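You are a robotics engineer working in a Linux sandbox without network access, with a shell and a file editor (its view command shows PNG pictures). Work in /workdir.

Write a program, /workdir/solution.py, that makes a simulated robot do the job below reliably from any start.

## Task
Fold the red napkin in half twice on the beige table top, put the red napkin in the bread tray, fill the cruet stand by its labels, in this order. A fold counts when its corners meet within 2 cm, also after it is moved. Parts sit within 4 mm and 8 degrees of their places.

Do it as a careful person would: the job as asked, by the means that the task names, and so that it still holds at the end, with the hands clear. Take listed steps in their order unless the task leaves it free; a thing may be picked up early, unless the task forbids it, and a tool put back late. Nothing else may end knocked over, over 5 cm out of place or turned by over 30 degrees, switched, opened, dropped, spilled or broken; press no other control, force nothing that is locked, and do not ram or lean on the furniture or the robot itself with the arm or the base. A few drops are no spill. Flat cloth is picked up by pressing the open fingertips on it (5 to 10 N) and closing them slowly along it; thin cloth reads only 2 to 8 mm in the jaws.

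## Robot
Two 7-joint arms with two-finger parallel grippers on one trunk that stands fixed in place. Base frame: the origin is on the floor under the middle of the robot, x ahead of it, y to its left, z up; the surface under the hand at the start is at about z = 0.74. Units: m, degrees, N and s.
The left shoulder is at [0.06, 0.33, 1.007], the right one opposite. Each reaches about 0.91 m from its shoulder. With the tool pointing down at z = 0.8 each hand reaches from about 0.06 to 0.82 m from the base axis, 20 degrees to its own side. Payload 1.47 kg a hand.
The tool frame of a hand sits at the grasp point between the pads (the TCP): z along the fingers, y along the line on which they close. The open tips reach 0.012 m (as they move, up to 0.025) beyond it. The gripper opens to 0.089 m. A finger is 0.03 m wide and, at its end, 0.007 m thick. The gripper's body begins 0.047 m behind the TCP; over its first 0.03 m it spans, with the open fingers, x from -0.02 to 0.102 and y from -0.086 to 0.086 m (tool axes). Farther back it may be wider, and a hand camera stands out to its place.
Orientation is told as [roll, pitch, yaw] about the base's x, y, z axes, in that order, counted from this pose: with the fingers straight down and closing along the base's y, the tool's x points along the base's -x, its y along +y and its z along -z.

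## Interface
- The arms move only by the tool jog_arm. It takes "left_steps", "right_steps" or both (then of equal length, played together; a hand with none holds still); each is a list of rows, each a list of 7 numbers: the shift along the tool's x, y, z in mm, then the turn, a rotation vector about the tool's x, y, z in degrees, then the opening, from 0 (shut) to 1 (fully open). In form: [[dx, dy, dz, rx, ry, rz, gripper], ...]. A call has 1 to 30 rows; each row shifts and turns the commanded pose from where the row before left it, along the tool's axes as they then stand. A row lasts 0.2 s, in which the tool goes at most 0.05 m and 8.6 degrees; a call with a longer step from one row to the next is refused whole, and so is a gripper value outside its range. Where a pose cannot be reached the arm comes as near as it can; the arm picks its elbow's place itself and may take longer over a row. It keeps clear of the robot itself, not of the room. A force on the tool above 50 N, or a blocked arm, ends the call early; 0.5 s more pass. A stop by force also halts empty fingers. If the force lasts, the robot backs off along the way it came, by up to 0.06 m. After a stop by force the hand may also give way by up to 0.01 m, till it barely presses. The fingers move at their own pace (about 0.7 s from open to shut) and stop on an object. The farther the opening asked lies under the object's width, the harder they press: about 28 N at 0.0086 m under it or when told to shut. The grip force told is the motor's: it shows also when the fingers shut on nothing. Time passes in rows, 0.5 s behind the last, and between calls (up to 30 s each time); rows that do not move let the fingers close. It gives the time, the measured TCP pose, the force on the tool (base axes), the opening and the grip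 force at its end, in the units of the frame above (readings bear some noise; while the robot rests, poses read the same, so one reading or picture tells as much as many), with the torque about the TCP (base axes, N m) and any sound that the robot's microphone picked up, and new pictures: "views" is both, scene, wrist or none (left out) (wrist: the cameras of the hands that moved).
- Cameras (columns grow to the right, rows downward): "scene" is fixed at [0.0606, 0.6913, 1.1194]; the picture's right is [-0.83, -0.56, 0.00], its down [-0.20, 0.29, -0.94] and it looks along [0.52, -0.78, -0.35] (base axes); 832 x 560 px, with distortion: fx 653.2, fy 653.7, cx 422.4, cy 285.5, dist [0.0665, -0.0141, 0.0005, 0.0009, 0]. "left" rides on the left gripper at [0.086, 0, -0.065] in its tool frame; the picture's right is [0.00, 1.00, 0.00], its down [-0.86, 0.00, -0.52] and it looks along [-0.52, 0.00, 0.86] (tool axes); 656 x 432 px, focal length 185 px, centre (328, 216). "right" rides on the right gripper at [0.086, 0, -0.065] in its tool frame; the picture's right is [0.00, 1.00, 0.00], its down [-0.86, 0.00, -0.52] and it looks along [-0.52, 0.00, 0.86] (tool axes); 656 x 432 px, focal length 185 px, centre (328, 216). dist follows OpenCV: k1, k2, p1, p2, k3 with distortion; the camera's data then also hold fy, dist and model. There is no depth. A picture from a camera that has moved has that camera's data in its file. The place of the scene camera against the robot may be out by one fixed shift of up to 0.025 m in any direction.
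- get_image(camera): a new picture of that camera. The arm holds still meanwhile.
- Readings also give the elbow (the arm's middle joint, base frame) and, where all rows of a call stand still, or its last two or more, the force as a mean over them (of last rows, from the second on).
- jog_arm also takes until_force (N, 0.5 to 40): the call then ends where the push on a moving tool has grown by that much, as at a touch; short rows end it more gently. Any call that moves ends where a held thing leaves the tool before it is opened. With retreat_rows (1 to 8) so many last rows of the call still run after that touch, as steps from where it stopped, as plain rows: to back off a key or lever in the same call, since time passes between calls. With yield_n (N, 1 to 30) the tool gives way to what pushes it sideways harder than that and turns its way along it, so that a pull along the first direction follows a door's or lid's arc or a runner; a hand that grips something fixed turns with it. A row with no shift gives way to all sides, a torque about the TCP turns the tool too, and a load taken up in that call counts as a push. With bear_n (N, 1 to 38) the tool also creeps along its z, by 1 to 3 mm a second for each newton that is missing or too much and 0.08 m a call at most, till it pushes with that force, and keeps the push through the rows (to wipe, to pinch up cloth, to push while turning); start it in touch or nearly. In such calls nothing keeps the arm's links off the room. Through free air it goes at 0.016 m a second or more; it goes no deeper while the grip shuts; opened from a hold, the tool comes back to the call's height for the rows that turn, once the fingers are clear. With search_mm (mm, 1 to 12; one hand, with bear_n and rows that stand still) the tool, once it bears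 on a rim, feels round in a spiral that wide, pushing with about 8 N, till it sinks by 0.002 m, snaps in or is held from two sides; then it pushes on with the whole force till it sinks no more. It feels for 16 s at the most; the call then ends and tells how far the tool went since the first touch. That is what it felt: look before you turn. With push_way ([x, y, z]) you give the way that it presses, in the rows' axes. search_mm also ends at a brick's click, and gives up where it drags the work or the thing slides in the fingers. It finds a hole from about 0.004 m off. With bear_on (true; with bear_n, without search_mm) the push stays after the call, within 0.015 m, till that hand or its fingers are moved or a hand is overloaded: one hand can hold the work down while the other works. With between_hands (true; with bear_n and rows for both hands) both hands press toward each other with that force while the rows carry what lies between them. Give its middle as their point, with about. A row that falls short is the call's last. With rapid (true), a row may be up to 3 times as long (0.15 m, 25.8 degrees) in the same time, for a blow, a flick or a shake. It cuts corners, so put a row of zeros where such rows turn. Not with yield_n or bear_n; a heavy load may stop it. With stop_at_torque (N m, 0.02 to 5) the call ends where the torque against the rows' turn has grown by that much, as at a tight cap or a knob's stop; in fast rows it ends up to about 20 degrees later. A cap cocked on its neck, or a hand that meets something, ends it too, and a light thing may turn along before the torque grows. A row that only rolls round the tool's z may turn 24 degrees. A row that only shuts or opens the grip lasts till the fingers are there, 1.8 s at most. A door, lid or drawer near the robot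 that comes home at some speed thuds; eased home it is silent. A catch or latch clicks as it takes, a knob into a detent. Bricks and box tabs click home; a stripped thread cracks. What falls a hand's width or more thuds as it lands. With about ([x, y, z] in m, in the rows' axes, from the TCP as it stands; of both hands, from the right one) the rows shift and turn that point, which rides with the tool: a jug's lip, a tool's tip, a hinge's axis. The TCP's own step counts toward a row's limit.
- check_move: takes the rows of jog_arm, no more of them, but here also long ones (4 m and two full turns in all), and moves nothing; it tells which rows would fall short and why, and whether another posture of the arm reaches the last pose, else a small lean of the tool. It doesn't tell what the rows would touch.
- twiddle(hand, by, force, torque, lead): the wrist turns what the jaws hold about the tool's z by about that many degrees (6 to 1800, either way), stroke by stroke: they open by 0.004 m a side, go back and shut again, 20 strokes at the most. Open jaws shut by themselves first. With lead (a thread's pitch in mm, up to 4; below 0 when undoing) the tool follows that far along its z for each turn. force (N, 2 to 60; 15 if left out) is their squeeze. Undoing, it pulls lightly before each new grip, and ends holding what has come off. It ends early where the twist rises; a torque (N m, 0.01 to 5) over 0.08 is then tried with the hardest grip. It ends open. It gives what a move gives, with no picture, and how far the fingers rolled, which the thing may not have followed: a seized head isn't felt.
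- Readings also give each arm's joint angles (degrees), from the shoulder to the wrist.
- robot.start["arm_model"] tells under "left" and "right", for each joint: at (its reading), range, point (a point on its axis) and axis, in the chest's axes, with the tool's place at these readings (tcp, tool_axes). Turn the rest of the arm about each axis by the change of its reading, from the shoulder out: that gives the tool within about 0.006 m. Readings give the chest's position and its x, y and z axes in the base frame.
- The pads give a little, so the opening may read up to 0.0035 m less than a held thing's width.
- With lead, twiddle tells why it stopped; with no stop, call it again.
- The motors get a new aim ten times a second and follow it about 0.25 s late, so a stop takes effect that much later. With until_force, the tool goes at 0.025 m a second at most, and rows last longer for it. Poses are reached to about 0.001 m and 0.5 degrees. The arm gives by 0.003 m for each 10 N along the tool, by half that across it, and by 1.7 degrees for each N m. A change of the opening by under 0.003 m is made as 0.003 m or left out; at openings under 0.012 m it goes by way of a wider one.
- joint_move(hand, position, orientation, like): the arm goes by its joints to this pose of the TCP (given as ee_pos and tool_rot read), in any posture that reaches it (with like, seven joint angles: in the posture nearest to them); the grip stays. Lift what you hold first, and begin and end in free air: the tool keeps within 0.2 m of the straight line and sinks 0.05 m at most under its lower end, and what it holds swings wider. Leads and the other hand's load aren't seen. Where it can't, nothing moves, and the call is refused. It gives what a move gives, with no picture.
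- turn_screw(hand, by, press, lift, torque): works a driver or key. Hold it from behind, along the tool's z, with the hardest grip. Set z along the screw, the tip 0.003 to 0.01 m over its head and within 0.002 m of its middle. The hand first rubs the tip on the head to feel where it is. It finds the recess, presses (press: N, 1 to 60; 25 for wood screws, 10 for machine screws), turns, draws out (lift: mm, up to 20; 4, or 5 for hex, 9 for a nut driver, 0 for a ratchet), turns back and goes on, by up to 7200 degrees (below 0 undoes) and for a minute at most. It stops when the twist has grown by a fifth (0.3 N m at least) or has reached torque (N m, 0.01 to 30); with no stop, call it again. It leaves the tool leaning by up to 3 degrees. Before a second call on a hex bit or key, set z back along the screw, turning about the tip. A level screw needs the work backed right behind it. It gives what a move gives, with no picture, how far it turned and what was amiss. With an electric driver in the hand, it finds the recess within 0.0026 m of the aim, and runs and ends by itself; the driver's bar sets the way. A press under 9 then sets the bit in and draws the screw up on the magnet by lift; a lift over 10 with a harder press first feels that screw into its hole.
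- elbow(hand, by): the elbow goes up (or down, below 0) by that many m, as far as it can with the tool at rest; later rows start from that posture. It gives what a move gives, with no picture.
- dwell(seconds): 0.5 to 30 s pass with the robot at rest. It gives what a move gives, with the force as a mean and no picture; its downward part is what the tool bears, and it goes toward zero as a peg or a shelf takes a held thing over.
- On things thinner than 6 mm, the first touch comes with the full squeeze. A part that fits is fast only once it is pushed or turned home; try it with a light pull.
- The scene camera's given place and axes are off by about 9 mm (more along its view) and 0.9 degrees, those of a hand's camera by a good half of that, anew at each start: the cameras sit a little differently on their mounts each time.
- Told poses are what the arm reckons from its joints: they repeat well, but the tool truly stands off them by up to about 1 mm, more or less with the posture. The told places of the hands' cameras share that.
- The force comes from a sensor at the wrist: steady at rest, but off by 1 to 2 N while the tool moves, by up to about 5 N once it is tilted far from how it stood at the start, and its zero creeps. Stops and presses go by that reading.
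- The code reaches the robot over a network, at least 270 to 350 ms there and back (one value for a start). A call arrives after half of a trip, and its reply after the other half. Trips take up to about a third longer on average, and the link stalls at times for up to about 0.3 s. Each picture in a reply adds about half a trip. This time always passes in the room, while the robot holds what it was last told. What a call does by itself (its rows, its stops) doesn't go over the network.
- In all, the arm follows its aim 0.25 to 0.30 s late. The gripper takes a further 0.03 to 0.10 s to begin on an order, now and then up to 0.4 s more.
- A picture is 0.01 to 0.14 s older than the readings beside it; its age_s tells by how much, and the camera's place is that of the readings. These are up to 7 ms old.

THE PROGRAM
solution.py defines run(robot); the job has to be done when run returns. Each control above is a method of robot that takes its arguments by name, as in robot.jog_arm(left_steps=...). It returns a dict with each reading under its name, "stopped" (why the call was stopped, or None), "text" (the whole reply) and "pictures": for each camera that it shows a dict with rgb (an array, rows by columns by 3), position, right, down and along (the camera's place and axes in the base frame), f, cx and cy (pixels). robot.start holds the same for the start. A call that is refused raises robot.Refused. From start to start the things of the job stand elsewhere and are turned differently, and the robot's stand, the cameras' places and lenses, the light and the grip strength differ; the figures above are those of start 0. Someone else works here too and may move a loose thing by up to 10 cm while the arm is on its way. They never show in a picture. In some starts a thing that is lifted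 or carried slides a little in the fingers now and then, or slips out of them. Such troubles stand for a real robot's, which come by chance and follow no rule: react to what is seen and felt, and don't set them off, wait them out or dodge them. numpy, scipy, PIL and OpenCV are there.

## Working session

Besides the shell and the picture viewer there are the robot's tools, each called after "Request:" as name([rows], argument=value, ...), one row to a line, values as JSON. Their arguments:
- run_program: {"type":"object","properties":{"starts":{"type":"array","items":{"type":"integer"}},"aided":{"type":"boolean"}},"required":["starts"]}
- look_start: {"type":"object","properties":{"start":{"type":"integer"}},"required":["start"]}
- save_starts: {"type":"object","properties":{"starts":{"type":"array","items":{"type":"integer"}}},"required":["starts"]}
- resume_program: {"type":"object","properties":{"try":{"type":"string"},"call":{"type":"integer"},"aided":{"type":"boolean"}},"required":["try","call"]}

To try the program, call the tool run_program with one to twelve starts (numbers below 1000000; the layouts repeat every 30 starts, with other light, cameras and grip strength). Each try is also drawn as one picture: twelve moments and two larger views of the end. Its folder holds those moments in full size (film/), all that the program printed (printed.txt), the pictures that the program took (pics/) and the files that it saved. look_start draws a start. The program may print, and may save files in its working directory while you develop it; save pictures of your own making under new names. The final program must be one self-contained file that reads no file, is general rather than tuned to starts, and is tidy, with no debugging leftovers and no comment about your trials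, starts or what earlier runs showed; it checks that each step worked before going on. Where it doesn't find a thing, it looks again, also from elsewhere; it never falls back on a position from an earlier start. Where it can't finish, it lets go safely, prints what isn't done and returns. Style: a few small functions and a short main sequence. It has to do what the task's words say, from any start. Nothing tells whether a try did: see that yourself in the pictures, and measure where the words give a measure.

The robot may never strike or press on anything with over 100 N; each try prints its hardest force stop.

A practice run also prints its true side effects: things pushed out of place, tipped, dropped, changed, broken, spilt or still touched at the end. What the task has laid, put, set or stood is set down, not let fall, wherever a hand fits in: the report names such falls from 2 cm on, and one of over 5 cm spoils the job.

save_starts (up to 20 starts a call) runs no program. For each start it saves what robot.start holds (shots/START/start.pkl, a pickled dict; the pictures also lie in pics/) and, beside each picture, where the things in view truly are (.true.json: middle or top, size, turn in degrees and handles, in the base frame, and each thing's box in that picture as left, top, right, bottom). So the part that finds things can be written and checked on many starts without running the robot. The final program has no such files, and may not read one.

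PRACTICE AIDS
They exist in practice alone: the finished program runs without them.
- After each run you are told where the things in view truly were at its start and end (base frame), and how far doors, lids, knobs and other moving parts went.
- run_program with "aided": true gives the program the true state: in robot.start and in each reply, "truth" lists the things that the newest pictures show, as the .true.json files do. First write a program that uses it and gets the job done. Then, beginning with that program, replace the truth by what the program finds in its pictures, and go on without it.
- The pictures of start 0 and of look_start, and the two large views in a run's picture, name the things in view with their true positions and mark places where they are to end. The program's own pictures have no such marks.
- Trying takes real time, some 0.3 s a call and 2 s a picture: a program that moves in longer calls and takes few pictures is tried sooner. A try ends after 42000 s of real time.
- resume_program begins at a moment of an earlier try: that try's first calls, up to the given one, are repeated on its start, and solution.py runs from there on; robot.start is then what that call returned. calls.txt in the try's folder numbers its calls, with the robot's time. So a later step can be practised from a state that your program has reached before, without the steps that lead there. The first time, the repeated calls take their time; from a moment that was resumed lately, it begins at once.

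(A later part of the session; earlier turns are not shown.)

```bash
cd /workdir; sed -n 274,380p src/f_cloth.py; cat src/d_napkin.py
```

```text
def smooth(rig, scene, napkin):
    """Stroke crumpled corners flat, outwards; tells whether there were any."""
    (square, lacking), stroked = napkin.square(), False
    for corner, missing in zip(square, lacking):
        out = unit(corner - square.mean(0))
        hand, start = HANDS[int(out[1] < 0)], corner - max(0.06, 2 * missing + 0.02) * out
        arm = rig.arms[hand]
        pose = arm.in_reach(vec(start, PINCH_Z, wrap(bearing(out) + 90, bearing(start - arm.shoulder[:2]), 180), 0, 0))
        if BLUNT < missing < 0.04 and room_to_pinch(scene, pose, 0.055 * out):
            log('SMOOTH', hand, round(missing, 3), pose.round(2))
            if touch_down(rig, {hand: pose}, 0.004):
                let_go(rig, [hand], out, 0.075)
            rig.move({hand: dict(to=lookouts(rig, scene.spread)[hand], opening=OPEN)})
            stroked = True
    return stroked


def sound_hem(rig, scene, napkin):
    """The ends of a hem that is fit for the first fold, or None."""
    for side in (3, 1, 0) if napkin.area > 0.9 else ():
        ends = napkin.corners()[[side, side - 3]]
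        if napkin.flaws()[side] < 0.012 * slack(rig) and can_pinch(rig, scene, hem_holds(rig, ends)[0]):
            return ends
    return None


def spread(rig, scene, facing, setbacks):
    """Work the napkin open until it lies flat; returns the ends of a hem to fold it by.

    If it is doubled, facing is the way that its hems face. After a setback in the first fold its corners
    are smoothed, and after every second one it is laid out anew.
    """
    free_side, best, flawed, misses, fresh = 0, 0, 0, 0, setbacks % 2 or not setbacks
    while rig.reading["time"] < 1.3 * PATIENCE:
        released = np.array([rig.pose(hand)[:2] for hand in HANDS])
        napkin = recover(rig, scene)
        if napkin.area > 0.85 and (setbacks or flawed and sound_hem(rig, scene, napkin) is None) and smooth(rig, scene, napkin):
            napkin = recover(rig, scene)
        if fresh and (ends := sound_hem(rig, scene, napkin)) is not None:
            return ends
        stuck, best = napkin.area < min(best + 0.03, 0.8), max(best, napkin.area)
        flawed += napkin.area > 0.85

        def liking(pair):
            again = all(norm(released - choices[0][0]).min() < 0.045 for choices in pair[1])
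            return pair[0] + 0.08 * stuck * CHANCE.normal() - 0.3 * (again and napkin.area < 0.8)

        pairs = sorted(lifting_pairs(napkin, free_side, flawed % 3 == 0), key=liking, reverse=True)
        if facing is not None:
            ends = [(napkin.outline @ (facing + side * left_of(facing))).argmax() for side in (-1, 1)]
            pairs, facing = [(0, *hem_spots(napkin, *ends, 1, 0.04))] + pairs, None
        plan = next(((*plan, inward) for _, choices, inward in pairs if (plan := plan_pinches(rig, scene, choices))), None)
        face = -1 if napkin.area > 0.9 and flawed % 4 == 3 else 1
        side = shake_out(rig, scene, *plan, face) if plan and misses < 2 else fetch(rig, scene, napkin)
        free_side, misses, fresh = (side, 0, True) if side else (free_side, misses + 1, fresh)
    raise Failed("the napkin could not be laid flat and folded in time")


# ---------------------------------------------------------------- folding the napkin

FOLD_LINE, FLAP = 25, 0.036
MIDDLE_LEAD = 0.0035  # the half that ends lowest comes out short, so the second fold gives it a little more
DRAPING = [(-0.01, 0.289, 2), (0.06, 0.267, 3), (0.2, 0.141, 7), (0.195, 0.108, 2), (0.14, 0.085, 4)]
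LANDING = [(0.24, 0.14, 3), (0.195, 0.122, 3), (0.1, 0.095, 6), (0.015, 0.022, 6), (0, 0.005, 2)]


def hem_place(table, way):
    """Where the middle of the hems is to lie, facing this way, for the doubled napkin to be on the table and in reach."""
    return table + ((-0.194, min(0.27, 0.343 - table[1])) if way[1] > 0 else (-0.139, np.clip(0.145 - table[1], 0.085, 0.12)))


def edge_holds(rig, ends, depth, inset, leans=None):
    """Poses, line and holds for the hands near both ends of an edge (given anticlockwise), this deep inside it.

    With leans the hands stand back to back, as they have to at a short edge.
    """
    left, right = sorted(ends, key=lambda end: -end @ (0.2, 1))
    line, holds = wrap(bearing(left - right), 90), {}
    for (hand, arm), lean in zip(rig.arms.items(), leans or (0, 0)):
        holds[hand] = (arm.sign * (norm(left - right) / 2 - inset), 90 * arm.sign - 90 if leans else 0, lean)
    place = ends.mean(0) + depth * left_of(unit(ends[1] - ends[0]))
    return hold_poses(rig, holds, place, PINCH_Z, line), line, holds


def hem_holds(rig, ends):
    return edge_holds(rig, ends, 0.024, 0.014)


def edge_facing(napkin, way):
    """The ends of the napkin's edge that faces this way, anticlockwise, and the way that it truly faces."""
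    ends = np.array([napkin.corner(way + side * left_of(way)) for side in (-1, 1)])
    return ends, -left_of(unit(ends[1] - ends[0]))


def free_corners(rig, place, way):
    """The two corners that lie ahead of the hands, each as its own hand sees it, and how much the blunter one lacks."""
    found, missing = [], 0
    for hand in HANDS:
        if not (napkin := Napkin([rig.look(hand)], place)):
            return None, SIDE
        where = way + unit(rig.pose(hand)[:2] - place), (napkin.outline - place) @ way > 0.045
        found.append(napkin.corner(*where))
        missing = max(missing, napkin.square_corner(*where)[1])
    return np.array(found), missing



# ---------------------------------------------------------------- seeing the napkin

SIDE = 0.32


def spread_place(table):
    """Where the napkin is spread: on the table's near left quarter, and nearer its edge if the table is far off."""
    return table + (np.interp(table[0], (0.66, 0.71), (-0.175, -0.198)), 0.17)


def redness(view):
    return view.tones @ np.float32([1, -2, 1])


def cloth_box(views, table):
    """A list with the box round the napkin, if it is in sight."""
    if not (napkin := Napkin(views, table + (-0.15, 0.05))):
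        return []
    centre, size, turn = cv2.minAreaRect(np.float32(napkin.outline))
    return [box(vec(centre, TABLE_Z), vec(size, 0.12) / 2, turn * UP)]


class Napkin:
    """The napkin's outline where all views agree on it, anticlockwise with a point every 2 mm; false if not in sight."""

    def __init__(self, views, middle, z=TABLE_Z + 0.002):
        cells = grid(*[np.arange(-0.3, 0.3, 0.001)] * 2) + middle
        points = np.c_[cells, np.full(len(cells), z)]
        seen = np.array([view.sees(points) for view in views])
        red = np.array([view.sample(redness(view), points) for view in views]) > 0.25
        mask = ((red | ~seen).all(0) & seen.any(0)).reshape(600, 600).astype(np.uint8)
        mask = cv2.morphologyEx(mask, cv2.MORPH_OPEN, np.ones((3, 3)))
        contours = cv2.findContours(mask, cv2.RETR_EXTERNAL, cv2.CHAIN_APPROX_NONE)[0]
        contour = max(contours, key=cv2.contourArea, default=np.zeros((1, 1, 2), np.int32))
        self.area = cv2.contourArea(contour) * 1e-6 / SIDE ** 2
        line = gaussian_filter1d(cells[0] + 0.001 * contour[:, 0, ::-1], 1.5, axis=0, mode="wrap")
        run = np.r_[0, np.cumsum(norm(np.diff(line, axis=0)))]
        self.outline = np.stack([np.interp(np.arange(0, run[-1], 0.002), run, part) for part in line.T], 1)

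    def __bool__(self):
        return self.area > 0.08

    def quartered(self):
        return 0.2 < self.area < 0.34

    def at(self, index):
        return self.outline[index % len(self.outline)]

    def angles(self, span):
        """The inner angle at every point of the outline, measured over span points each way."""
        ahead, back = (np.roll(self.outline, shift, 0) - self.outline for shift in (-span, span))
        return (bearing(back) - bearing(ahead)) % 360

    def tips(self):
        angles = self.angles(12)
        return np.flatnonzero((angles == minimum_filter1d(angles, 31, mode="wrap")) & (angles < 135))

    def straight_run(self, tip, way):
        """For how many points the outline runs nearly straight on from a tip."""
        points = self.at(tip + way * np.arange(166)) - self.at(tip)
        bulge = np.tril(np.abs(left_of(unit(points)) @ points.T)).max(1)
        return int(np.argmax(np.r_[bulge > 0.004 + 0.03 * norm(points), True])) - 1

    def corner(self, way, among=True):
        """The outermost corner in a direction, where the two edges that lead to it cross."""
        index = np.where(among, self.outline @ way, -np.inf).argmax()
        lines = [(self.at(index + side * np.arange(4, 11)).mean(0), self.at(index + side * np.arange(11, 18)).mean(0))
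                 for side in (-1, 1)]
        normals = np.array([left_of(unit(b - a)) for a, b in lines])
        crossing = np.linalg.lstsq(normals, [n @ a for n, (a, b) in zip(normals, lines)])[0]
        return crossing if norm(crossing - self.at(index)) < 0.008 else self.at(index)

    def square_corner(self, way, among=True):
        """The apex of the right angle that fits best round the outermost tip in a direction, and its distance from the cloth."""
        near = self.at(np.where(among, self.outline @ way, -np.inf).argmax() + np.arange(-22, 23))
        axes = heading(bearing(way) + np.arange(-12, 13, 2)[:, None] + (-45, 45))
        depths = near @ axes.mT
        best = (depths.max(1, keepdims=True) - depths).min(2).mean(1).argmin()
        apex = depths[best].max(0) @ axes[best]
        return apex, norm(near - apex).min()

    def diagonals(self):
        """The directions of the four corners, anticlockwise from the near right one."""
        return heading(wrap(cv2.minAreaRect(np.float32(1000 * self.outline))[2], 0, 90) + vec(-135, -45, 45, 135))

    def corners(self):
        return np.array([self.corner(way) for way in self.diagonals()])

    def square(self):
        """Where the four corners belong, and how much of each is crumpled or tucked away."""
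        return map(np.array, zip(*map(self.square_corner, self.diagonals())))

    def crossings(self, point, way):
        """Where a line through the napkin crosses its outline."""
        off, along = np.abs((self.outline - point) @ left_of(way)), (self.outline - self.outline.mean(0)) @ way
        ends = self.outline[[np.where(side * along > 0, off, 1).argmin() for side in (-1, 1)]]
        return point + np.outer((ends - point) @ way, way)

    def flaws(self):
        """How much the right, far, left and near edges lack at their corners, in length, and in their neighbours' length."""
        apexes, missing = self.square()
        lengths = side_lengths(apexes)
        return (np.maximum(missing, np.roll(missing, -1)) + np.maximum(0.316 - lengths, 0)
                + np.maximum(0.311 - np.minimum(np.roll(lengths, 1), np.roll(lengths, -1)), 0))


def side_lengths(corners):
    return norm(np.roll(corners, -1, 0) - corners)


def overhang(view, point, way):
    """By how much the cloth on the table reaches beyond a point in this direction, within 2 cm."""
    offsets = grid(np.linspace(-0.015, 0.015, 7), np.linspace(-0.02, 0.02, 81))
    red = view.sample(redness(view), at_height(point + offsets @ [left_of(way), way], TABLE_Z + 0.002)) > 0.25
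    return np.median(np.where(red, offsets[:, 1], -0.02).reshape(7, -1).max(1))


def top_edge(view, corner, along, inward, z=TABLE_Z + 0.003):
    """How far inside a corner the top layer's edge runs, going by the innermost sharp line in the cloth."""
    insets, run = np.arange(-0.006, 0.058, 0.0004), np.arange(0, 0.03, 0.0006)
    offsets = insets[:, None] + np.linspace(-0.2, 0.2, 11)[:, None, None] * run
    points = corner + (0.016 + run[:, None]) * along + offsets[..., None] * inward
    shade = view.sample(np.log(view.rgb[..., 0] + 20), at_height(points, z)).mean(-1)
    sharp = np.abs(gaussian_filter1d(shade, 1.6) - gaussian_filter1d(shade, 3.2)).max(0)
    return max(insets[(sharp == maximum_filter1d(sharp, 11)) & (sharp > 0.01) & (insets < 0.053)], default=0)


def open_corner(view, napkin, ways, z):
    """The corners that show where the folded napkin's open sides, facing these ways, meet; the top layer's comes last."""
    tips = napkin.outline[(napkin.outline @ (ways + 0.2 * ways[::-1]).T).argmax(0)]
    outer = (tips @ ways.T).max(0) @ ways
    top = outer - sum(top_edge(view, outer, -along, -out, z) * out for out, along in (ways, ways[::-1]))
    return np.vstack([tips, top])


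def lookouts(rig, middle):
    return {hand: arm.in_reach(vec(middle + (0, 0.1 * arm.sign), 1.03, 90 * arm.sign, 0, 0)) for hand, arm in rig.arms.items()}


def gather(rig, middle):
    """Bring both hands, from wherever they are, over the napkin's place."""
    rig.travel_both(lookouts(rig, middle))


def look_at_napkin(rig, middle):
    """See the napkin from above with both hands; arms that are held up or whose elbows have wandered are set square again."""
    stopped = rig.move({hand: dict(to=pose, opening=OPEN) for hand, pose in lookouts(rig, middle).items()})
    if stopped or max(abs(rig.joints(hand)[2]) for hand in HANDS) > 35:
        log('  ELBOW', stopped, *(rig.joints(hand).round() for hand in HANDS))
        rig.move({hand: dict(z=max(rig.pose(hand)[2], 0.95), opening=OPEN) for hand in HANDS})
        gather(rig, middle)
    return Napkin([rig.look(hand) for hand in HANDS], middle)
```

```bash
cd /workdir; cat src/e_cruets.py
```

```text
# ---------------------------------------------------------------- the scene

class Scene:
    """Where things were last seen: the stand and the tray as (x, y, turn), the upright cruets by their feet."""

    def __init__(self, views, table):
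        self.table, self.spread = table, spread_place(table)
        for reach in (0.03, 0.12):
            self.stand, stand_fit = find_stand(views, vec(table + (0.05, 0.03), 0), (reach, reach, 8))
            if stand_fit > 0.42:
                break
        self.tray, tray_fit = find_tray(views, vec(table + (-0.19, -0.15), 0), (0.1, 0.12, 45))
        self.tray[2] = wrap(self.tray[2], 0, 90)
        self.rings = read_labels(views, self.stand)
        self.cruets, self.fallen = find_cruets(views, table, self.stand, self.rings, self.tray)
        self.cloth = cloth_box(views, table)
        self.sure = stand_fit > 0.35 and tray_fit > 0.4
        log('SCENE', self.stand, round(stand_fit, 2), self.tray, round(tray_fit, 2), list(map(int, self.rings.values()))); compare(self)

    def slot(self, name):
        return slots(self.stand)[self.rings[name]]

    def waiting(self):
        """The cruets that are not in their rings."""
        return [name for name in CRUETS if name not in self.cruets or norm(self.cruets[name] - self.slot(name)) > 0.02]

    def obstacles(self, *but):
        things = {name: box(foot, (0.004, 0.004, CRUETS[name] - 0.01), rounding=0.013) for name, foot in self.cruets.items()}
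        things.update({name: box(vec(place[:2], TABLE_Z + RADIUS), (CRUETS[name] / 2 - 0.01, 0.004, 0.004), place[2] * UP, 0.013)
                       for name, place in self.fallen.items()})
        things["rings"] = box(vec(self.stand[:2], TABLE_Z), (0.022, 0.122, RING_TOP), (0, 0, self.stand[2]))
        things["plate"] = box(slots(self.stand, -0.009, 0)[2], (0.034, 0.128, 0.004), (0, 0, self.stand[2]))
        things["tray"] = tray_box(self.tray)
        return furniture(self.table) + [thing for name, thing in things.items() if name not in but]


def find_bearings(rig):
    """Calibrate both hands' cameras and find the table."""
    first = {hand: rig.robot.start["pictures"][hand] for hand in HANDS}
    for y in (0.22, 0.3, 0.14):
        rig.travel("left", vec(0.4, y, 1.1, 90, 0, 0))
        rig.mounts["left"] = calibrate([first["left"], rig.picture("left")], rig.pose("left")[:3], rig.tool("left"))
        table, fit = find_table(rig.look("left"))
        log('TABLE', table, round(fit, 2), TRUTH.get('beige table top', {}).get('top'))
        if fit > 0.45:
            break
    else:
        raise Failed("the table is not in sight")
    rig.table = table
    rig.travel("right", vec(rig.table + (-0.07, 0), 1.0, -90, 0, 0))
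    rig.mounts["right"] = calibrate([first["right"], rig.picture("right")], rig.pose("right")[:3], rig.tool("right"))


def survey(rig):
    """Look the table over with both hands, and again from elsewhere if something is not found."""
    views = []
    rig.robot.tag = f'survey{rig.robot.calls}'
    for x, stations in ((-0.07, [(0.25, 0), (0.12, -0.1), (0, -0.19)]), (-0.17, [(0.05, -0.15), (0.25, 0.03)])):
        for station in stations:
            poses = {hand: arm.in_reach(vec(rig.table + (x, y), 1.0, 90 * arm.sign, 0, 0))
                     for (hand, arm), y in zip(rig.arms.items(), station)}
            if not views:
                rig.travel_both(poses)
            rig.move({hand: dict(to=poses[hand], opening=OPEN) for hand in HANDS})
            views += [rig.look(hand).balance(rig.table) for hand in HANDS]
        scene = Scene(views, rig.table)
        if scene.sure and len(scene.cruets) + len(scene.fallen) == len(CRUETS):
            break
    if not scene.sure:
        raise Failed("the cruet stand or the bread tray is not in sight")
    return scene


# ---------------------------------------------------------------- moving cruets

GRIP_HEIGHT, WAIST, LOOK_Z, TRAVEL_Z, WIDE, LOOSE = 0.047, 0.033, 0.87, 0.93, 0.046, 0.040
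Carry = namedtuple("Carry", "merit name hand tilt posture pick_spin place_spin")


def grasp_pose(grasps, short=0.018):
    """Hand poses for grasps (x, y, z, spin, lean towards the camera's side, lean to its left), the TCP so far short."""
    ahead = heading(grasps[..., 3])
    pose = np.concatenate([grasps[..., :4], grasps[..., 4:5] * ahead + grasps[..., 5:] * left_of(ahead)], -1)
    pose[..., :3] -= short * tool_axes(pose)[..., 2]
    return pose


def hold_pose(foot, spin, tilt):
    """Hand poses that hold an upright cruet with its foot at this point."""
    spin = np.asarray(spin)[..., None]
    return grasp_pose(np.concatenate([foot + GRIP_HEIGHT * UP + 0 * spin, spin, (tilt, 0) + 0 * spin], -1), 0.008)


def holds_at(arm, foot, tilt, opening, boxes):
    """Spins for holding a cruet there, and by spin and elbow swing their merits and the postures above."""
    offsets, swings = np.arange(-135, 136, 15), [0] if arm.sign > 0 else [0, -20, -40]
    spins, (offset, swing) = bearing(foot[:2] - arm.shoulder[:2]) + offsets, grid(offsets, swings).T
    poses = hold_pose(foot, spins.repeat(len(swings)), tilt)
    (low, low_ok), (high, high_ok) = (arm.inverse(poses + rise * np.eye(6)[2], swing) for rise in (0, TRAVEL_Z - poses[0, 2]))
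    room = arm.clearance(np.linspace(low, high, 4).reshape(-1, 7), opening, boxes).reshape(4, -1).min(0)
    merit = np.minimum(room, 0.015) - 1e-4 * abs(tilt) - 1e-5 * np.abs(offset) - 3e-5 * np.abs(swing)
    return spins, np.where(low_ok & high_ok, merit, -1).reshape(len(spins), -1), high.reshape(len(spins), -1, 7)


def plan_carry(rig, scene, name, source, target):
    """The roomiest way for one hand to take a cruet from source to target."""
    plans, boxes = [Carry(-1, name, *[None] * 5)], scene.obstacles(name, "rings", "plate")
    for (hand, arm), tilt in itertools.product(rig.arms.items(), (0, 15, 28, 40)):
        if norm(np.array([source, target])[:, :2] - arm.shoulder[:2]).max() < 0.73 + 0.004 * tilt and max(plan.merit for plan in plans) < 0.014 - 1e-4 * tilt:
            pick_spins, pick, postures = holds_at(arm, source, tilt, WIDE, boxes)
            place_spins, place, _ = holds_at(arm, target, tilt, LOOSE, boxes)
            turn = np.abs(pick_spins[:, None] - place_spins)[..., None]
            merits = (0.9 * np.minimum(pick[:, None], place) + 0.1 * np.maximum(pick[:, None], place)
                      - 1e-5 * turn - 5e-4 * np.maximum(turn * tilt / 40 - 70, 0))
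            i, j, swing = np.unravel_index(merits.argmax(), merits.shape)
            plans.append(Carry(merits.max(), name, hand, tilt, postures[i, swing], pick_spins[i], place_spins[j]))
    return max(plans, key=lambda plan: plan.merit)


def free_spots(scene, name, near, count, suits=None):
    """So many free places on the table for a cruet, the roomiest and nearest to a point first."""
    spots = at_height(scene.table + grid(np.arange(-0.335, 0.09, 0.02), np.arange(-0.32, 0.33, 0.02)), TABLE_Z)
    spots = spots[suits(spots)] if suits else spots
    liking = np.minimum(distance_to(spots + 0.015 * UP, scene.obstacles(name) + scene.cloth), 0.055) - 0.04 * norm(spots - near)
    for _ in range(count):
        yield (spot := spots[liking.argmax()])
        liking[norm(spots - spot) < 0.05] = -1


def plan_parking(rig, scene, name, near, suits):
    """A plan and a target for moving a cruet to a free place that suits, as near to a point as may be."""
    options = []
    for spot in free_spots(scene, name, near, 6, suits):
        options.append((plan_carry(rig, scene, name, scene.cruets[name], spot), spot))
        if options[-1][0].merit > 0.005:
            break
    return max(options, key=lambda option: option[0].merit)


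def low_way(arm, scene, plan, source, target, spins):
    """Hand poses that carry a cruet from source to target, round or just over what stands between."""
    share, lifts = np.linspace(0, 1, 14)[:, None], vec(0.016, 0.042, 0.055, 0.085, 0.115)
    bends = at_height(grid(*[np.arange(-0.6, 0.61, 0.15)] * 2), 0)[:, None]
    tracks = source + share * (target - source) + share * (1 - share) * bends
    feet = tracks + lifts[:, None, None, None] * UP
    poses = hold_pose(feet, np.linspace(*spins, 14) + 0 * feet[..., 0], plan.tilt)
    boxes = scene.obstacles(plan.name) + scene.cloth
    room = np.minimum(room_for(*hand_balls(poses[..., :3], tool_axes(poses), 0.032), boxes),
                      room_for(feet[..., None, :] + np.outer((0.01, 0.04), UP), 0.019, boxes))
    level = maximum_filter1d(np.argmax((room > 0.006) | (lifts == lifts[-1])[:, None, None], 0), 3)
    off_table = (np.abs(tracks - vec(scene.table, TABLE_Z)) > (0.35, 0.34, 1)).any((1, 2))
    cost = (norm(np.diff(tracks, axis=1)) * (0.02 + lifts[level[:, 1:]])).sum(1) + off_table
    ways = [poses[level[k], k, range(14)] for k in np.argsort(cost)[:20]] + [poses[-1, len(bends) // 2]]
    for way in ways:
        joints, reached = arm.inverse(way, plan.posture[2])
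        if reached.all() and arm.clearance(joints, 0.032, furniture(scene.table)).min() > 0:
            break
    log('  way', (way[:, 2] - TABLE_Z - GRIP_HEIGHT).round(2))
    return way


def holding(rig, hand):
    return 0.026 < rig.width(hand) < 0.036


def pick_up(rig, scene, plan):
    """Take a close look at a cruet and grip it; returns its foot, or None if it is not there."""
    hand, foot = plan.hand, scene.cruets[plan.name]
    rig.go_to(hand, plan.posture)
    rig.move({hand: dict(to=hold_pose(foot, plan.pick_spin, plan.tilt), z=LOOK_Z, opening=OPEN)})
    rig.robot.tag = plan.name + '-low'
    view = rig.look(hand)
    place, fit = search(lambda places: cap_fit(view, at_height(places, foot[2]), CRUETS[plan.name]),
                        foot[:2], (0.01, 0.01), vec(0.002, 0.002))
    log('  low', round(fit, 2), err(plan.name, place))
    if fit < 0.7:
        return None
    foot = at_height(place, foot[2])
    pose = hold_pose(foot, plan.pick_spin, plan.tilt)
    if (rig.move({hand: [dict(to=pose[:2], opening=WIDE, rows=2), dict(z=foot[2] + CRUETS[plan.name] + 0.02, rows=2)]})
            or rig.move({hand: dict(to=pose)}, until_force=4)):
        return None
    rig.move({hand: dict(opening=0)})
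    return foot if holding(rig, hand) else None


def set_down(rig, hand, pose, in_ring):
    """Lower the held cruet until it stands; where it lands on the ring's rim, lift it and try again close by."""
    if rig.pose(hand)[2] > pose[2] + 0.055:
        rig.move({hand: dict(to=pose, by=(0, 0, 0.05))}, step=0.02)
    for shift in [vec(0, 0), *0.0025 * heading(np.arange(0, 360, 60)), *0.0045 * heading(np.arange(0, 360, 45))]:
        rig.move({hand: [dict(to=pose[:2] + shift), dict(z=pose[2] - 0.008)]}, until_force=3, step=0.004)
        gap = rig.pose(hand)[2] - pose[2]
        log('  down dz', shift, round(gap, 4), rig.width(hand))
        if not (in_ring and holding(rig, hand) and 0.0145 < gap < 0.0215):
            break
        rig.move({hand: dict(by=(0, 0, 0.006))})
    return holding(rig, hand) and gap < (0.0145 if in_ring else 0.04)


def release(rig, hand, opening):
    rig.move({hand: dict(opening=max(opening, rig.width(hand)))})
    rig.move({hand: [dict(z=LOOK_Z + 0.01, rows=4), dict(z=TRAVEL_Z, opening=OPEN)]})


def look_at_stand(rig, scene, hand):
    """Find the stand anew from close by, with the hand that is to fill it."""
    rig.travel(hand, vec(scene.stand[:2] + (-0.1, 0.04 * rig.arms[hand].sign), 0.9, 0, 12, 0))
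    rig.robot.tag = 'stand'
    stand, fit = find_stand([rig.look(hand)], scene.stand, (0.015, 0.015, 6))
    log('  stand', stand, round(fit, 2), err('stand', stand[:2] - 0.009 * heading(stand[2])))
    seated = [name for name in CRUETS if name not in scene.waiting()]
    scene.stand = stand
    scene.cruets.update({name: scene.slot(name) for name in seated})
    return fit > 0.3


def move_cruet(rig, scene, plan, spot=None):
    """Carry a cruet to a spot on the table, or else into its ring; tells whether it stands there now."""
    log('MOVE', plan.name, plan.hand, plan.tilt, round(plan.merit, 3), 'spins', round(plan.pick_spin), round(plan.place_spin), spot, 't', rig.reading['time'])
    hand, done = plan.hand, False
    rig.rest(other_hand(hand))
    if spot is None and not look_at_stand(rig, scene, hand):
        return False
    target = scene.slot(plan.name) if spot is None else spot
    if (source := pick_up(rig, scene, plan)) is not None:
        way = low_way(rig.arms[hand], scene, plan, source, target, (plan.pick_spin, plan.place_spin))
        if not rig.move({hand: [dict(to=pose) for pose in way]}, step=0.03):
            done = set_down(rig, hand, hold_pose(target, plan.place_spin, plan.tilt), spot is None)
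        if not done and holding(rig, hand):
            put_back(rig, scene, plan, source)
    release(rig, hand, LOOSE)
    scene.cruets[plan.name] = target
    peek(rig, plan.name + '-done', hand); log('  END', done, err(plan.name, target))
    return done


def put_back(rig, scene, plan, source):
    """Return the held cruet to where it came from."""
    pose = hold_pose(source, plan.pick_spin, plan.tilt)
    log('  PUT BACK')
    here = rig.pose(plan.hand)
    way = hold_pose(np.linspace(at_height(here, TABLE_Z), source, 8) + 0.12 * UP, np.linspace(here[3], pose[3], 8), plan.tilt)
    rig.move({plan.hand: [dict(to=stop) for stop in way]}, step=0.03)
    set_down(rig, plan.hand, pose, source[2] > TABLE_Z + 0.002)


def lying_grasp(arm, name, place, tilt, roll):
    """The grasp on a fallen cruet by which it stands upright once the hand leans by tilt."""
    spin = wrap(place[2] + 180 * (tilt < 0), bearing(place[:2] - arm.shoulder[:2]))
    waist = place[:2] + (WAIST - CRUETS[name] / 2) * heading(place[2])
    return vec(waist, TABLE_Z + RADIUS, spin, tilt - 90 * np.sign(tilt), roll)


def righting_way(first, last):
    """The hand's poses from one grasp up, over and down to the other."""
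    first_up, last_up = (vec(grasp[:2], TABLE_Z + 0.15, grasp[3:]) for grasp in (first, last))
    return grasp_pose(np.vstack([np.linspace(first, first_up, 4)[:3], np.linspace(first_up, last_up, 12), last]))


def plan_righting(rig, scene, name):
    """The roomiest way to stand a fallen cruet on a free spot: (merit, hand, grip, posture above it, last grasp).

    One that is hemmed in is gripped from above (tilt 90 or -90) and only laid in the open.
    """
    place, plans = scene.fallen[name], []
    grips = [(62, 0), (50, 0), (76, 0), (-42, 0), *itertools.product((90, -90), (0, 14, -14))]
    boxes = scene.obstacles(name) + [box(vec(scene.table, TABLE_Z - 0.035), (0.38, 0.36, 0.02))]
    spots = np.array(list(free_spots(scene, name, vec(scene.table + (-0.1, 0.05), TABLE_Z), 14))).repeat(11, 0)
    for (hand, arm), (tilt, roll), swing in itertools.product(rig.arms.items(), grips, (0, -30)):
        def room(poses):
            joints, reached = arm.inverse(poses, swing)
            return np.where(reached, np.minimum(arm.clearance(joints, LOOSE, boxes), 0.015), -1), joints

        first, stands = lying_grasp(arm, name, place, tilt, roll), abs(tilt) < 90
        spins = bearing(spots[:, :2] - arm.shoulder[:2]) + np.resize(np.arange(-150, 151, 30), len(spots))
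        lasts = np.c_[spots + (WAIST if stands else RADIUS) * UP, spins, np.outer(np.ones(len(spots)), (tilt * stands, 0))]
        effort = 3e-5 * (np.abs(spins - first[3]) - swing + 2 * abs(tilt - 62)) + 0.02 * norm(spots[:, :2] - place[:2])
        if not stands:
            effort = 0.03 + 0.05 * norm(spots - spots[0]) + 5e-4 * abs(roll) - 3e-5 * swing
        for best in np.argsort(effort - room(grasp_pose(lasts))[0])[:3]:
            rooms, joints = room(righting_way(first, lasts[best]))
            plans.append((rooms.min() - 0.3 * effort[best], hand, (tilt, roll), joints[3], lasts[best]))
    log('  plans', sorted({(h, t): round(float(m), 3) for m, h, t, *_ in sorted(plans, key=lambda p: p[0])}.items(), key=lambda p: -p[1])[:5])
    return max(plans, key=lambda plan: plan[0])


def stand_up(rig, scene, name):
    """Grip a fallen cruet, turn it upright and stand it on a free spot."""
    merit, hand, grip, posture, last = plan_righting(rig, scene, name)
    log('RIGHTING', name, hand, grip, round(merit, 3), scene.fallen[name], last, posture.round(), 't', rig.reading['time'])
    if merit < -0.02:
        return
    rig.rest(other_hand(hand))
    rig.go_to(hand, posture)
    rig.move({hand: dict(opening=OPEN)})
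    rig.robot.tag = 'fallen'
    place, fit = find_fallen([rig.look(hand).balance(scene.table)], name, scene.fallen[name], (0.012, 0.012, 20))
    way = righting_way(lying_grasp(rig.arms[hand], name, place, *grip), last)
    log('  close', place, round(fit, 2), err(name, place))
    if fit > 0.4 and not rig.move({hand: dict(to=way[1], opening=WIDE, rows=4)}):
        rig.move({hand: dict(to=way[0])}, until_force=4)
        rig.move({hand: dict(opening=0)})
        peek(rig, 'lying', hand); log('  want', way[0], rig.width(hand))
        if holding(rig, hand):
            rig.move({hand: [dict(to=pose) for pose in way[1:-1]]}, step=0.03)
            set_down(rig, hand, way[-1], False)
    release(rig, hand, WIDE)
    peek(rig, 'stood', hand); log('  STOOD', err(name, last))


def take_stock(rig):
    """Survey the table, and stand up any cruet that has fallen."""
    scene = survey(rig)
    for _ in range(3):
        if scene.fallen:
            stand_up(rig, scene, next(iter(scene.fallen)))
            scene = survey(rig)
    return scene


def out_of_the_way(scene, name, feet):
    """Whether a cruet there leaves room for working the napkin."""
    zone = box(vec(scene.table + (-0.17, 0.16), TABLE_Z), (0.2, 0.2, 1))
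    return distance_to(feet, [zone]) > (0.03 if CRUETS[name] == SHORT else 0.08)


def make_room(rig, scene):
    """Set aside the cruets that stand where the napkin is to be folded."""
    for _ in range(8):
        options = [plan_parking(rig, scene, name, foot, lambda spots: out_of_the_way(scene, name, spots + (-0.003, 0.025, 0)))
                   for name, foot in scene.cruets.items() if not out_of_the_way(scene, name, foot)]
        plan, spot = max(options, key=lambda option: option[0].merit, default=(None, None))
        if plan is None or plan.merit < -0.004:
            break
        if not move_cruet(rig, scene, plan, spot):
            scene = take_stock(rig)
    return scene


def next_carry(rig, scene, relayed):
    """The next cruet to move, the short ones first; one that no hand can bring to its ring goes to a spot in front."""
    options, front = [], vec(scene.stand[:2] - (0.15, 0), TABLE_Z)
    for name in sorted((name for name in scene.waiting() if name in scene.cruets), key=CRUETS.get):
        options.append((plan_carry(rig, scene, name, scene.cruets[name], scene.slot(name)), None))
        if options[-1][0].merit < 0 and name not in relayed:
            options.append(plan_parking(rig, scene, name, front, lambda spots: spots[:, 0] < scene.stand[0] - 0.08))
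        if options[-1][0].merit > 0:
            break
    plan, spot = max(options, key=lambda option: option[0].merit, default=(None, None))
    if plan is None or plan.merit < -0.025:
        raise Failed("out of sight or reach: " + ", ".join(scene.waiting()))
    return plan, spot


def fill_stand(rig):
    """Put each cruet in the ring with its label, and check the stand with a last survey."""
    scene, relayed, setbacks = take_stock(rig), [], 0
    while scene.waiting():
        if setbacks > 6:
            raise Failed("not in the stand: " + ", ".join(scene.waiting()))
        plan, spot = next_carry(rig, scene, relayed)
        done = move_cruet(rig, scene, plan, spot)
        if done and spot is not None:
            relayed.append(plan.name)
        if not done or not scene.waiting():
            scene, setbacks = take_stock(rig), setbacks + 1
```

```bash
cd /workdir; cat src/c_find.py; cat w/x15.py; cat w/ed.py w/dv.py
```

```text
# ---------------------------------------------------------------- finding rigid things

SHORT, TALL = 0.062, 0.095
CRUETS = {"salt": SHORT, "pepper": SHORT, "oil": TALL, "vinegar": TALL, "herbs": SHORT}
BODY_COLOURS = {"salt": (-0.14, -0.01, -0.03), "pepper": (-0.85, 0, -0.02), "oil": (-0.5, 0.13, 0.54),
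                "vinegar": (-0.75, 0.17, 0.04), "herbs": (-0.68, -0.33, 0.24)}
LABEL_COLOURS = {"salt": (0.01, -0.05, -0.12), "pepper": (-0.4, -0.05, -0.14), "oil": (-0.38, 0.1, 0.78),
                 "vinegar": (-0.33, 0.09, -0.07), "herbs": (-0.18, -0.22, 0.02)}
SIDE_UP_COLOURS = {**BODY_COLOURS, "salt": (0.3, -0.05, -0.11), "pepper": (-0.66, -0.04, -0.14), "herbs": (-0.45, -0.45, 0.26)}
RADIUS, RING_PITCH, RING_FLOOR, RING_TOP = 0.016, 0.05, 0.005, 0.025


def edge_score(views, outline):
    """How well outlines follow edges in the views, from 0 to 1; outline(view) gives their points and tangents."""
    total, seen, most = 0, 0, 0
    for view in views:
        points, tangents = outline(view)
        u, v = np.moveaxis(unit(view.project(points + 0.002 * tangents) - view.project(points)), -1, 0)
        uu, uv, vv = np.moveaxis(view.sample(view.slopes, points), -1, 0)
        along = uu * u * u + 2 * uv * u * v + vv * v * v
        rise = np.maximum(np.sqrt(np.abs(uu + vv - along)) - np.sqrt(np.abs(along)), 0)
        weight = view.sees(points)
        total, seen, most = total + (weight * rise / (rise + 0.08)).sum(-1), seen + weight.sum(-1), points.shape[-2]
    return total / np.maximum(seen, 0.8 * most * min(len(views), 2))


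def refine(score, guess, steps):
    """Climb from a guess to the nearest top of score; returns the place and its score."""
    offsets = grid(*[(0, -1, 1, -2, 2)] * len(guess)) * steps
    for scale in (0.5, 0.25, 0.1):
        values = score(guess + scale * offsets)
        guess = guess + scale * offsets[values.argmax()]
    return guess, values.max()


def search(score, middle, reach, steps):
    """The best place within reach of middle, and its score."""
    places = middle + grid(*[np.arange(-r, r + s / 2, s) for r, s in zip(reach, steps)])
    values = np.concatenate([score(places[i:i + 3000]) for i in range(0, len(places), 3000)])
    return max((refine(score, place, steps) for place in places[np.argsort(-values)[:4]]), key=lambda hit: hit[1])


def placed(places, points, directions=False):
    """Points (or directions) of a thing's own frame, for the thing standing at each (x, y, turn)."""
    turned_points = points @ turned(np.outer(places[:, 2], UP)).mT
    return turned_points if directions else turned_points + np.c_[places[:, :2], np.full(len(places), TABLE_Z)][:, None]


def segments(ends, count):
    """Points and tangents along straight lines."""
    ends = np.array(ends, float)
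    points = np.linspace(ends[:, 0], ends[:, 1], count, axis=1)
    return points.reshape(-1, 3), unit(ends[:, 1] - ends[:, 0]).repeat(count, 0)


def circle(centre, radius, count):
    out = np.c_[heading(np.arange(count) * 360 / count), np.zeros(count)]
    return centre + radius * out, np.cross(UP, out)


def find_shape(views, parts, middle, reach, steps):
    """Where a thing with these outline parts stands, as (x, y, turn), and how well it fits there."""
    points, tangents = (np.concatenate(column) for column in zip(*parts))

    def score(places):
        outline = placed(places, points), placed(places, tangents, directions=True)
        return edge_score(views, lambda view: outline)

    return search(score, middle, reach, vec(steps))


def find_table(view):
    """The table's middle, from its near and left edges and the light top within them, and how well it fits there."""
    points, tangents = segments([[(-0.378, 0.34, 0), (-0.378, -0.03, 0)], [(0.1, 0.359, 0), (-0.37, 0.359, 0)]], 25)
    within = np.concatenate([points + depth * np.cross(UP, tangents) for depth in (0.008, 0.02)])
    dark = np.clip(-2 * view.balance(vec(0.66, 0.05)).colours[..., 0] - 0.4, 0, 1) * view.clear

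    def score(places):
        middles = at_height(places, TABLE_Z)[:, None]
        return edge_score([view], lambda _: (middles + points, tangents)) - 2 * view.sample(dark, middles + within).mean(1)

    return search(score, vec(0.63, 0.02), (0.14, 0.14), vec(0.003, 0.003))


def find_tray(views, middle, reach):
    sides = [[turned(turn * UP) @ (0.115, y, 0.035) for y in (-0.09, 0.09)] for turn in range(0, 360, 90)]
    return find_shape(views, [segments(sides, 8)], middle, reach, (0.005, 0.005, 3))


def tray_box(tray):
    return box(vec(tray[:2], TABLE_Z), (0.1, 0.1, 0.018), (0, 0, tray[2]), 0.018)


def slots(stand, x=0.0, z=RING_FLOOR):
    """The five places along the stand, from left to right."""
    return placed(stand[None], np.array([(x, RING_PITCH * (2 - i), z) for i in range(5)]))[0]


def find_stand(views, middle, reach):
    """The stand's middle ring and its turn, from the rims of the rings and the frames of the labels."""
    parts = []
    for y in RING_PITCH * np.arange(-2, 3):
        parts.append(circle(vec(0, y, RING_TOP), 0.0185, 8))
        parts.append(segments([[(x, y - 0.014, 0.004), (x, y + 0.014, 0.004)] for x in (-0.0265, -0.0405)], 2))
        parts.append(segments([[(-0.03, y + s, 0.004), (-0.037, y + s, 0.004)] for s in (-0.022, 0.022)], 2))
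    return find_shape(views, parts, middle, reach, (0.003, 0.003, 1.5))


def read_labels(views, stand):
    """Which ring belongs to each cruet, from the colours of the labels."""
    points = slots(stand, -0.0335, 0.004)[:, None] + np.outer(np.linspace(-0.017, 0.017, 9), vec(heading(stand[2] + 90), 0))
    seen = np.concatenate([view.sees(points) for view in views], 1)
    colours = np.concatenate([view.sample(view.colours, points) for view in views], 1)
    misfit = [(likeness(colours, colour) * seen).sum(1) / np.maximum(seen.sum(1), 1) for colour in LABEL_COLOURS.values()]
    return dict(zip(LABEL_COLOURS, linear_sum_assignment(misfit, maximize=True)[1]))


def likeness(colours, colour):
    return np.exp(-0.5 * norm((colours - colour) / (vec(0.33, 0.07, 0.09) + vec(0, 0.2, 0.2) * np.abs(colour))) ** 2)


def cap_outline(feet, height, wider=0.0):
    """Points and tangents round the caps of cruets that stand with their feet at these points."""
    points, tangents = circle((height - 0.0045) * UP, (0.0135 if height == SHORT else 0.0085) + wider, 12)
    return feet[:, None] + points, tangents


def cap_contrast(view, feet, height, margin):
    """How much cooler in colour than its surroundings the place of each cap is, from -1 to 1."""
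    inner, outer = (view.sample(view.warmth, cap_outline(feet, height, wider)[0]) for wider in (-margin, margin))
    return np.tanh((outer - inner) / 0.12).mean(1)


def cap_fit(view, feet, height):
    """How well a cap seen from close by fits at each place."""
    rim, beside = (edge_score([view], lambda _: cap_outline(feet, height, wider)) for wider in (0, 0.003))
    return cap_contrast(view, feet, height, 0.0015) + rim - 0.5 * beside


def cruet_signs(views, feet, name):
    """How well the cap, the sides and the colour of a cruet show at each place; near views count most."""
    values, weights, height = [], [], CRUETS[name]
    for view in views:
        towards = unit(view.position - feet - 0.04 * UP) * (1, 1, 0)
        levels, across = np.outer(vec(0.28, 0.43, 0.58) * height, UP), 0.0155 * np.cross(UP, unit(towards))
        front = (feet + 0.014 * unit(towards))[:, None] + levels
        sides = np.concatenate([(feet + side * across)[:, None] + levels for side in (-1, 1)], 1)
        values.append([cap_contrast(view, feet, height, 0.003), edge_score([view], lambda _: (sides, UP)),
                       likeness(view.sample(view.colours, front), BODY_COLOURS[name]).mean(1)])
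        slant = view.sees(front).all(1) * np.clip(4 * norm(towards) - 0.5, 0, 1)
        weights.append(np.minimum(0.33 / norm(view.position - feet), 1) ** 2
                       * [view.sees(cap_outline(feet, height, 0.003)[0]).all(1), slant, slant])
    return (np.array(values) * weights).sum(0) / np.maximum(np.sum(weights, 0), 1)


def fallen_signs(view, places, name):
    """How well outline, colour and cap show of a cruet that lies at each (x, y, bearing of its cap), and how near it is."""
    length, cap = CRUETS[name], 0.0125 if CRUETS[name] == SHORT else 0.0085
    middle, axis = at_height(places, TABLE_Z + RADIUS)[:, None], at_height(heading(places[:, 2]), 0)[:, None]
    across = unit(np.cross(axis, view.position - middle))
    crown = np.cross(across, axis) * np.sign((axis * (view.position - middle)).sum(2, keepdims=True))

    def points(shares, offsets):
        share, offset = grid(shares, offsets).T[..., None]
        return middle + (share - 0.5) * length * axis + offset * across

    sides = np.concatenate([points((0.08, 0.22, 0.36, 0.5), (-0.0155, 0.0155)), points((0.83, 0.93), (-cap, cap))], 1)
    ends = np.concatenate([points([0], (-0.008, 0, 0.008)) + 0.013 * crown, points([1], (-0.004, 0.004)) - 0.8 * cap * crown], 1)
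    body, lid, around = (view.sample(view.colours, points(*where)) for where in (
        ((0.06, 0.28, 0.5, 0.72), (-0.008, 0.008)), ([0.93], vec(-0.7, 0, 0.7) * cap), ((0.3, 0.93), (-0.021, 0.021))))
    ground, own = np.clip(np.median(around, 1), (-0.3, -0.1, -0.05), (0.3, 0.1, 0.05))[:, None], np.median(body, 1)[:, None]
    metal = np.tanh((ground - lid)[..., 1:].sum(2) / 0.1).mean(1) * np.tanh(norm(lid - own) / 0.3).mean(1)
    shape = (1.4 * edge_score([view], lambda _: (sides, axis)) + 0.7 * edge_score([view], lambda _: (ends, across))
             + 0.6 * metal - 0.3 * np.tanh(norm(body - own) / 0.3).mean(1))
    return (shape * likeness(body - ground, SIDE_UP_COLOURS[name]).mean(1),
            view.sees(sides).all(1) * np.minimum(0.33 / norm(view.position - middle[:, 0]), 1) ** 4)


def find_fallen(views, name, middle, reach):
    """Where a cruet lies on its side, as (x, y, bearing of its cap), and how well it fits there."""
    def score(places):
        values, weights = np.moveaxis([fallen_signs(view, places, name) for view in views], 1, 0)
        return (values * weights).sum(0) / np.maximum(weights.sum(0), 0.8)

    return search(score, middle, reach, vec(0.006, 0.006, 20))


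def find_cruets(views, table, stand, rings, tray):
    """The feet of the cruets that stand on the table or, partly hidden, in the stand; and where the fallen ones lie."""
    feet = at_height(table + grid(np.arange(-0.37, 0.22, 0.004), np.arange(-0.35, 0.355, 0.004)), TABLE_Z)
    free = (norm(feet[:, None] - slots(stand)).min(1) > 0.032) & (distance_to(feet + 0.018 * UP, [tray_box(tray)]) > 0.004)
    feet = np.concatenate([feet[free], slots(stand)])
    scores, found, fallen = {}, {}, {}
    for name in CRUETS:
        cap, sides, colour = cruet_signs(views, feet, name)
        scores[name] = (1.3 * cap + 0.55 * sides + 0.4 * colour) * np.minimum(colour + 0.6, 1)
        scores[name][rings[name] - 5] += 0.21
    while scores:
        name = max(scores, key=lambda name: scores[name].max())
        score = scores.pop(name)
        log('  cruet', name, feet[score.argmax()], round(score.max(), 2))
        if score.max() < 1.15:
            place, fit = find_fallen(views, name, vec(table - (0.08, 0), 0), (0.29, 0.35, 170))
            log('  fallen', name, place, round(fit, 2), err(name, place))
            if fit > max(0.6, 0.75 * score.max()):
                fallen[name] = place
        if name not in fallen and score.max() > 0.75:
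            found[name] = feet[score.argmax()]
            scores = {other: score * (norm(feet - found[name]) > 0.028) for other, score in scores.items()}
    return found, fallen
_Rig=Rig
class Rig(_Rig):
    def __init__(s,robot): super().__init__(robot); robot.rig=s
_pm=hem_gap
def hem_gap(rig,hem): state('f1',np.array([heading(wrap(bearing(hem)+90,0,180)),hem])); return _pm(rig,hem)
_slack=slack
def slack(rig): return 1.5 if time.time()-_t0>1300 else _slack(rig)
def topple(rig,scene):
    global release
    name=list(CRUETS)[START%5]; T=scene.table
    plan,spot=plan_parking(rig,scene,name,scene.cruets[name],lambda s:(s[:,0]>T[0]-.27)&(s[:,0]<T[0]-.03)&(np.abs(s[:,1]-T[1]-.03)<.2))
    if plan.merit<-.004: return log('no topple')
    keep=release
    def push(rig,hand,opening):
        rig.move({hand:dict(opening=LOOSE)}); y=rig.tool(hand)[:,1]; y=y*np.sign(y[:2]@(T+(-.15,.08)-spot[:2]))
        rig.move({hand:[dict(z=TABLE_Z+CRUETS[name]+.012,rows=3),dict(by=.035*y,rows=4),dict(by=.02*y+.05*UP,rows=2)]}); keep(rig,hand,opening)
    release=push; move_cruet(rig,scene,plan,spot); release=keep
LOW=[(0.05, 0.03, 4), (0.17, 0.016, 8), (0.19, 0.012, 2), (0.19, 0.006, 2)]
def run(robot):
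    global WALL
    WALL=1900; spy=Spy(robot); rig=Rig(spy)
    try:
        find_bearings(rig); topple(rig,survey(rig)); scene=make_room(rig,take_stock(rig))
        gather(rig,scene.spread); middle,ways=fold_twice(rig,scene)
        napkin,gap=inspect(rig,scene,middle,ways); start,way=vec(scene.spread[0],scene.table[1]+.26),vec(0,-1)
        for kind in ('HH','LH','HL')[START%3]:
            log('RELAY',kind); ways=draw_along(rig,napkin,ways,start,way,ALONG_TABLE if kind=='H' else LOW)
            napkin,gap=inspect(rig,scene,start+.16*way,ways)
            if time.time()-_t0>2000: break
        log('RELAY T'); look_at_tray(rig,scene); way=heading(scene.tray[2]-90)
        ways=draw_along(rig,napkin,ways,scene.tray[:2]-.25*way,way,OVER_RIM); inspect(rig,scene,scene.tray[:2],ways,TABLE_Z+.004)
    except Exception: log(traceback.format_exc())
    state('end'); log('FINISH t',spy.last['time'],'wall',round(time.time()-_t0))
def sub(f,a,b,n=1):
    f='/workdir/src/'+f; s=open(f).read(); assert a in s,(f,a); open(f,'w').write(s.replace(a,b,n))
def cut(f,a,b,new=''):
    f='/workdir/src/'+f; s=open(f).read(); i=s.index(a); j=s.index(b,i) if b else len(s); open(f,'w').write(s[:i]+new+s[j:])
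import sys,glob,pickle,re,time;sys.path.insert(0,'/workdir/w')
import os
SRC=[f for f in sorted(glob.glob('/workdir/src/[a-h]_*.py'))]
exec(''.join(open(f).read() for f in SRC))
from sheet import sheet
np.set_printoptions(precision=3,suppress=True,linewidth=200)
NM=dict(salt='salt cellar',pepper='pepper pot',oil='oil cruet',vinegar='vinegar cruet',herbs='herb shaker')
C0=np.array([.086,0,-.065]); _a=np.radians(31.1); A0=np.array([[0,1,0],[-np.cos(_a),0,-np.sin(_a)],[-np.sin(_a),0,np.cos(_a)]]).T
def load(f): return pickle.load(open(f,'rb'))
def runs(pat): return sorted(glob.glob('/workdir/runs/'+pat),key=lambda r:[int(x) for x in re.findall(r'\d+',r)])
def frame(pic):
    v=View(pic); tool=v.axes@A0.T; return v.position-tool@C0,tool
def shift_of(run,h):
    f=f'{run}/mount_{h}.npy'
    if not os.path.exists(f):
        pics=[d['pic'] for d in map(load,sorted(glob.glob(f'{run}/shot_*_{h}_*.pkl'))[:12]) if d['last'][h+'_grip_width']>.088][:6]
        np.save(f,calibrate(pics,*frame(pics[-1])))
    return np.load(f)
def view_of(f):
    d=load(f); h=f.split('/')[-1].split('_')[2]; tcp,tool=frame(d['pic']); w=d['last'][h+'_grip_width']
    v=View(d['pic'],d['shift'] if d.get('shift') is not None and np.size(d['shift'])==6 and np.any(d['shift']) else shift_of(os.path.dirname(f),h)).hide_fingers(tcp,tool,w); v.truth=d['truth']; v.T=vec(v.truth['beige table top']['top'][:2]); 'survey' in f and v.balance(v.T); v.last=d['last']; v.hand=h; v.tcp=tcp; v.tool=tool; v.name=f.split('start')[-1].replace('/shot','')[:-4]; return v
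def views(run,pat): return [view_of(f) for f in sorted(glob.glob(f'{run}/shot_{pat}.pkl'))]
def plane(v,o,u,w,nu,nw):
    """image with rows along w, cols along u"""
    P=o+np.arange(nw)[:,None,None]*vec(w)+np.arange(nu)[None,:,None]*vec(u); return v.sample(v.rgb,P)[...,::-1].clip(0,255).astype(np.uint8).copy()
def log(*a):
    if os.environ.get('V'): print(*a)
```

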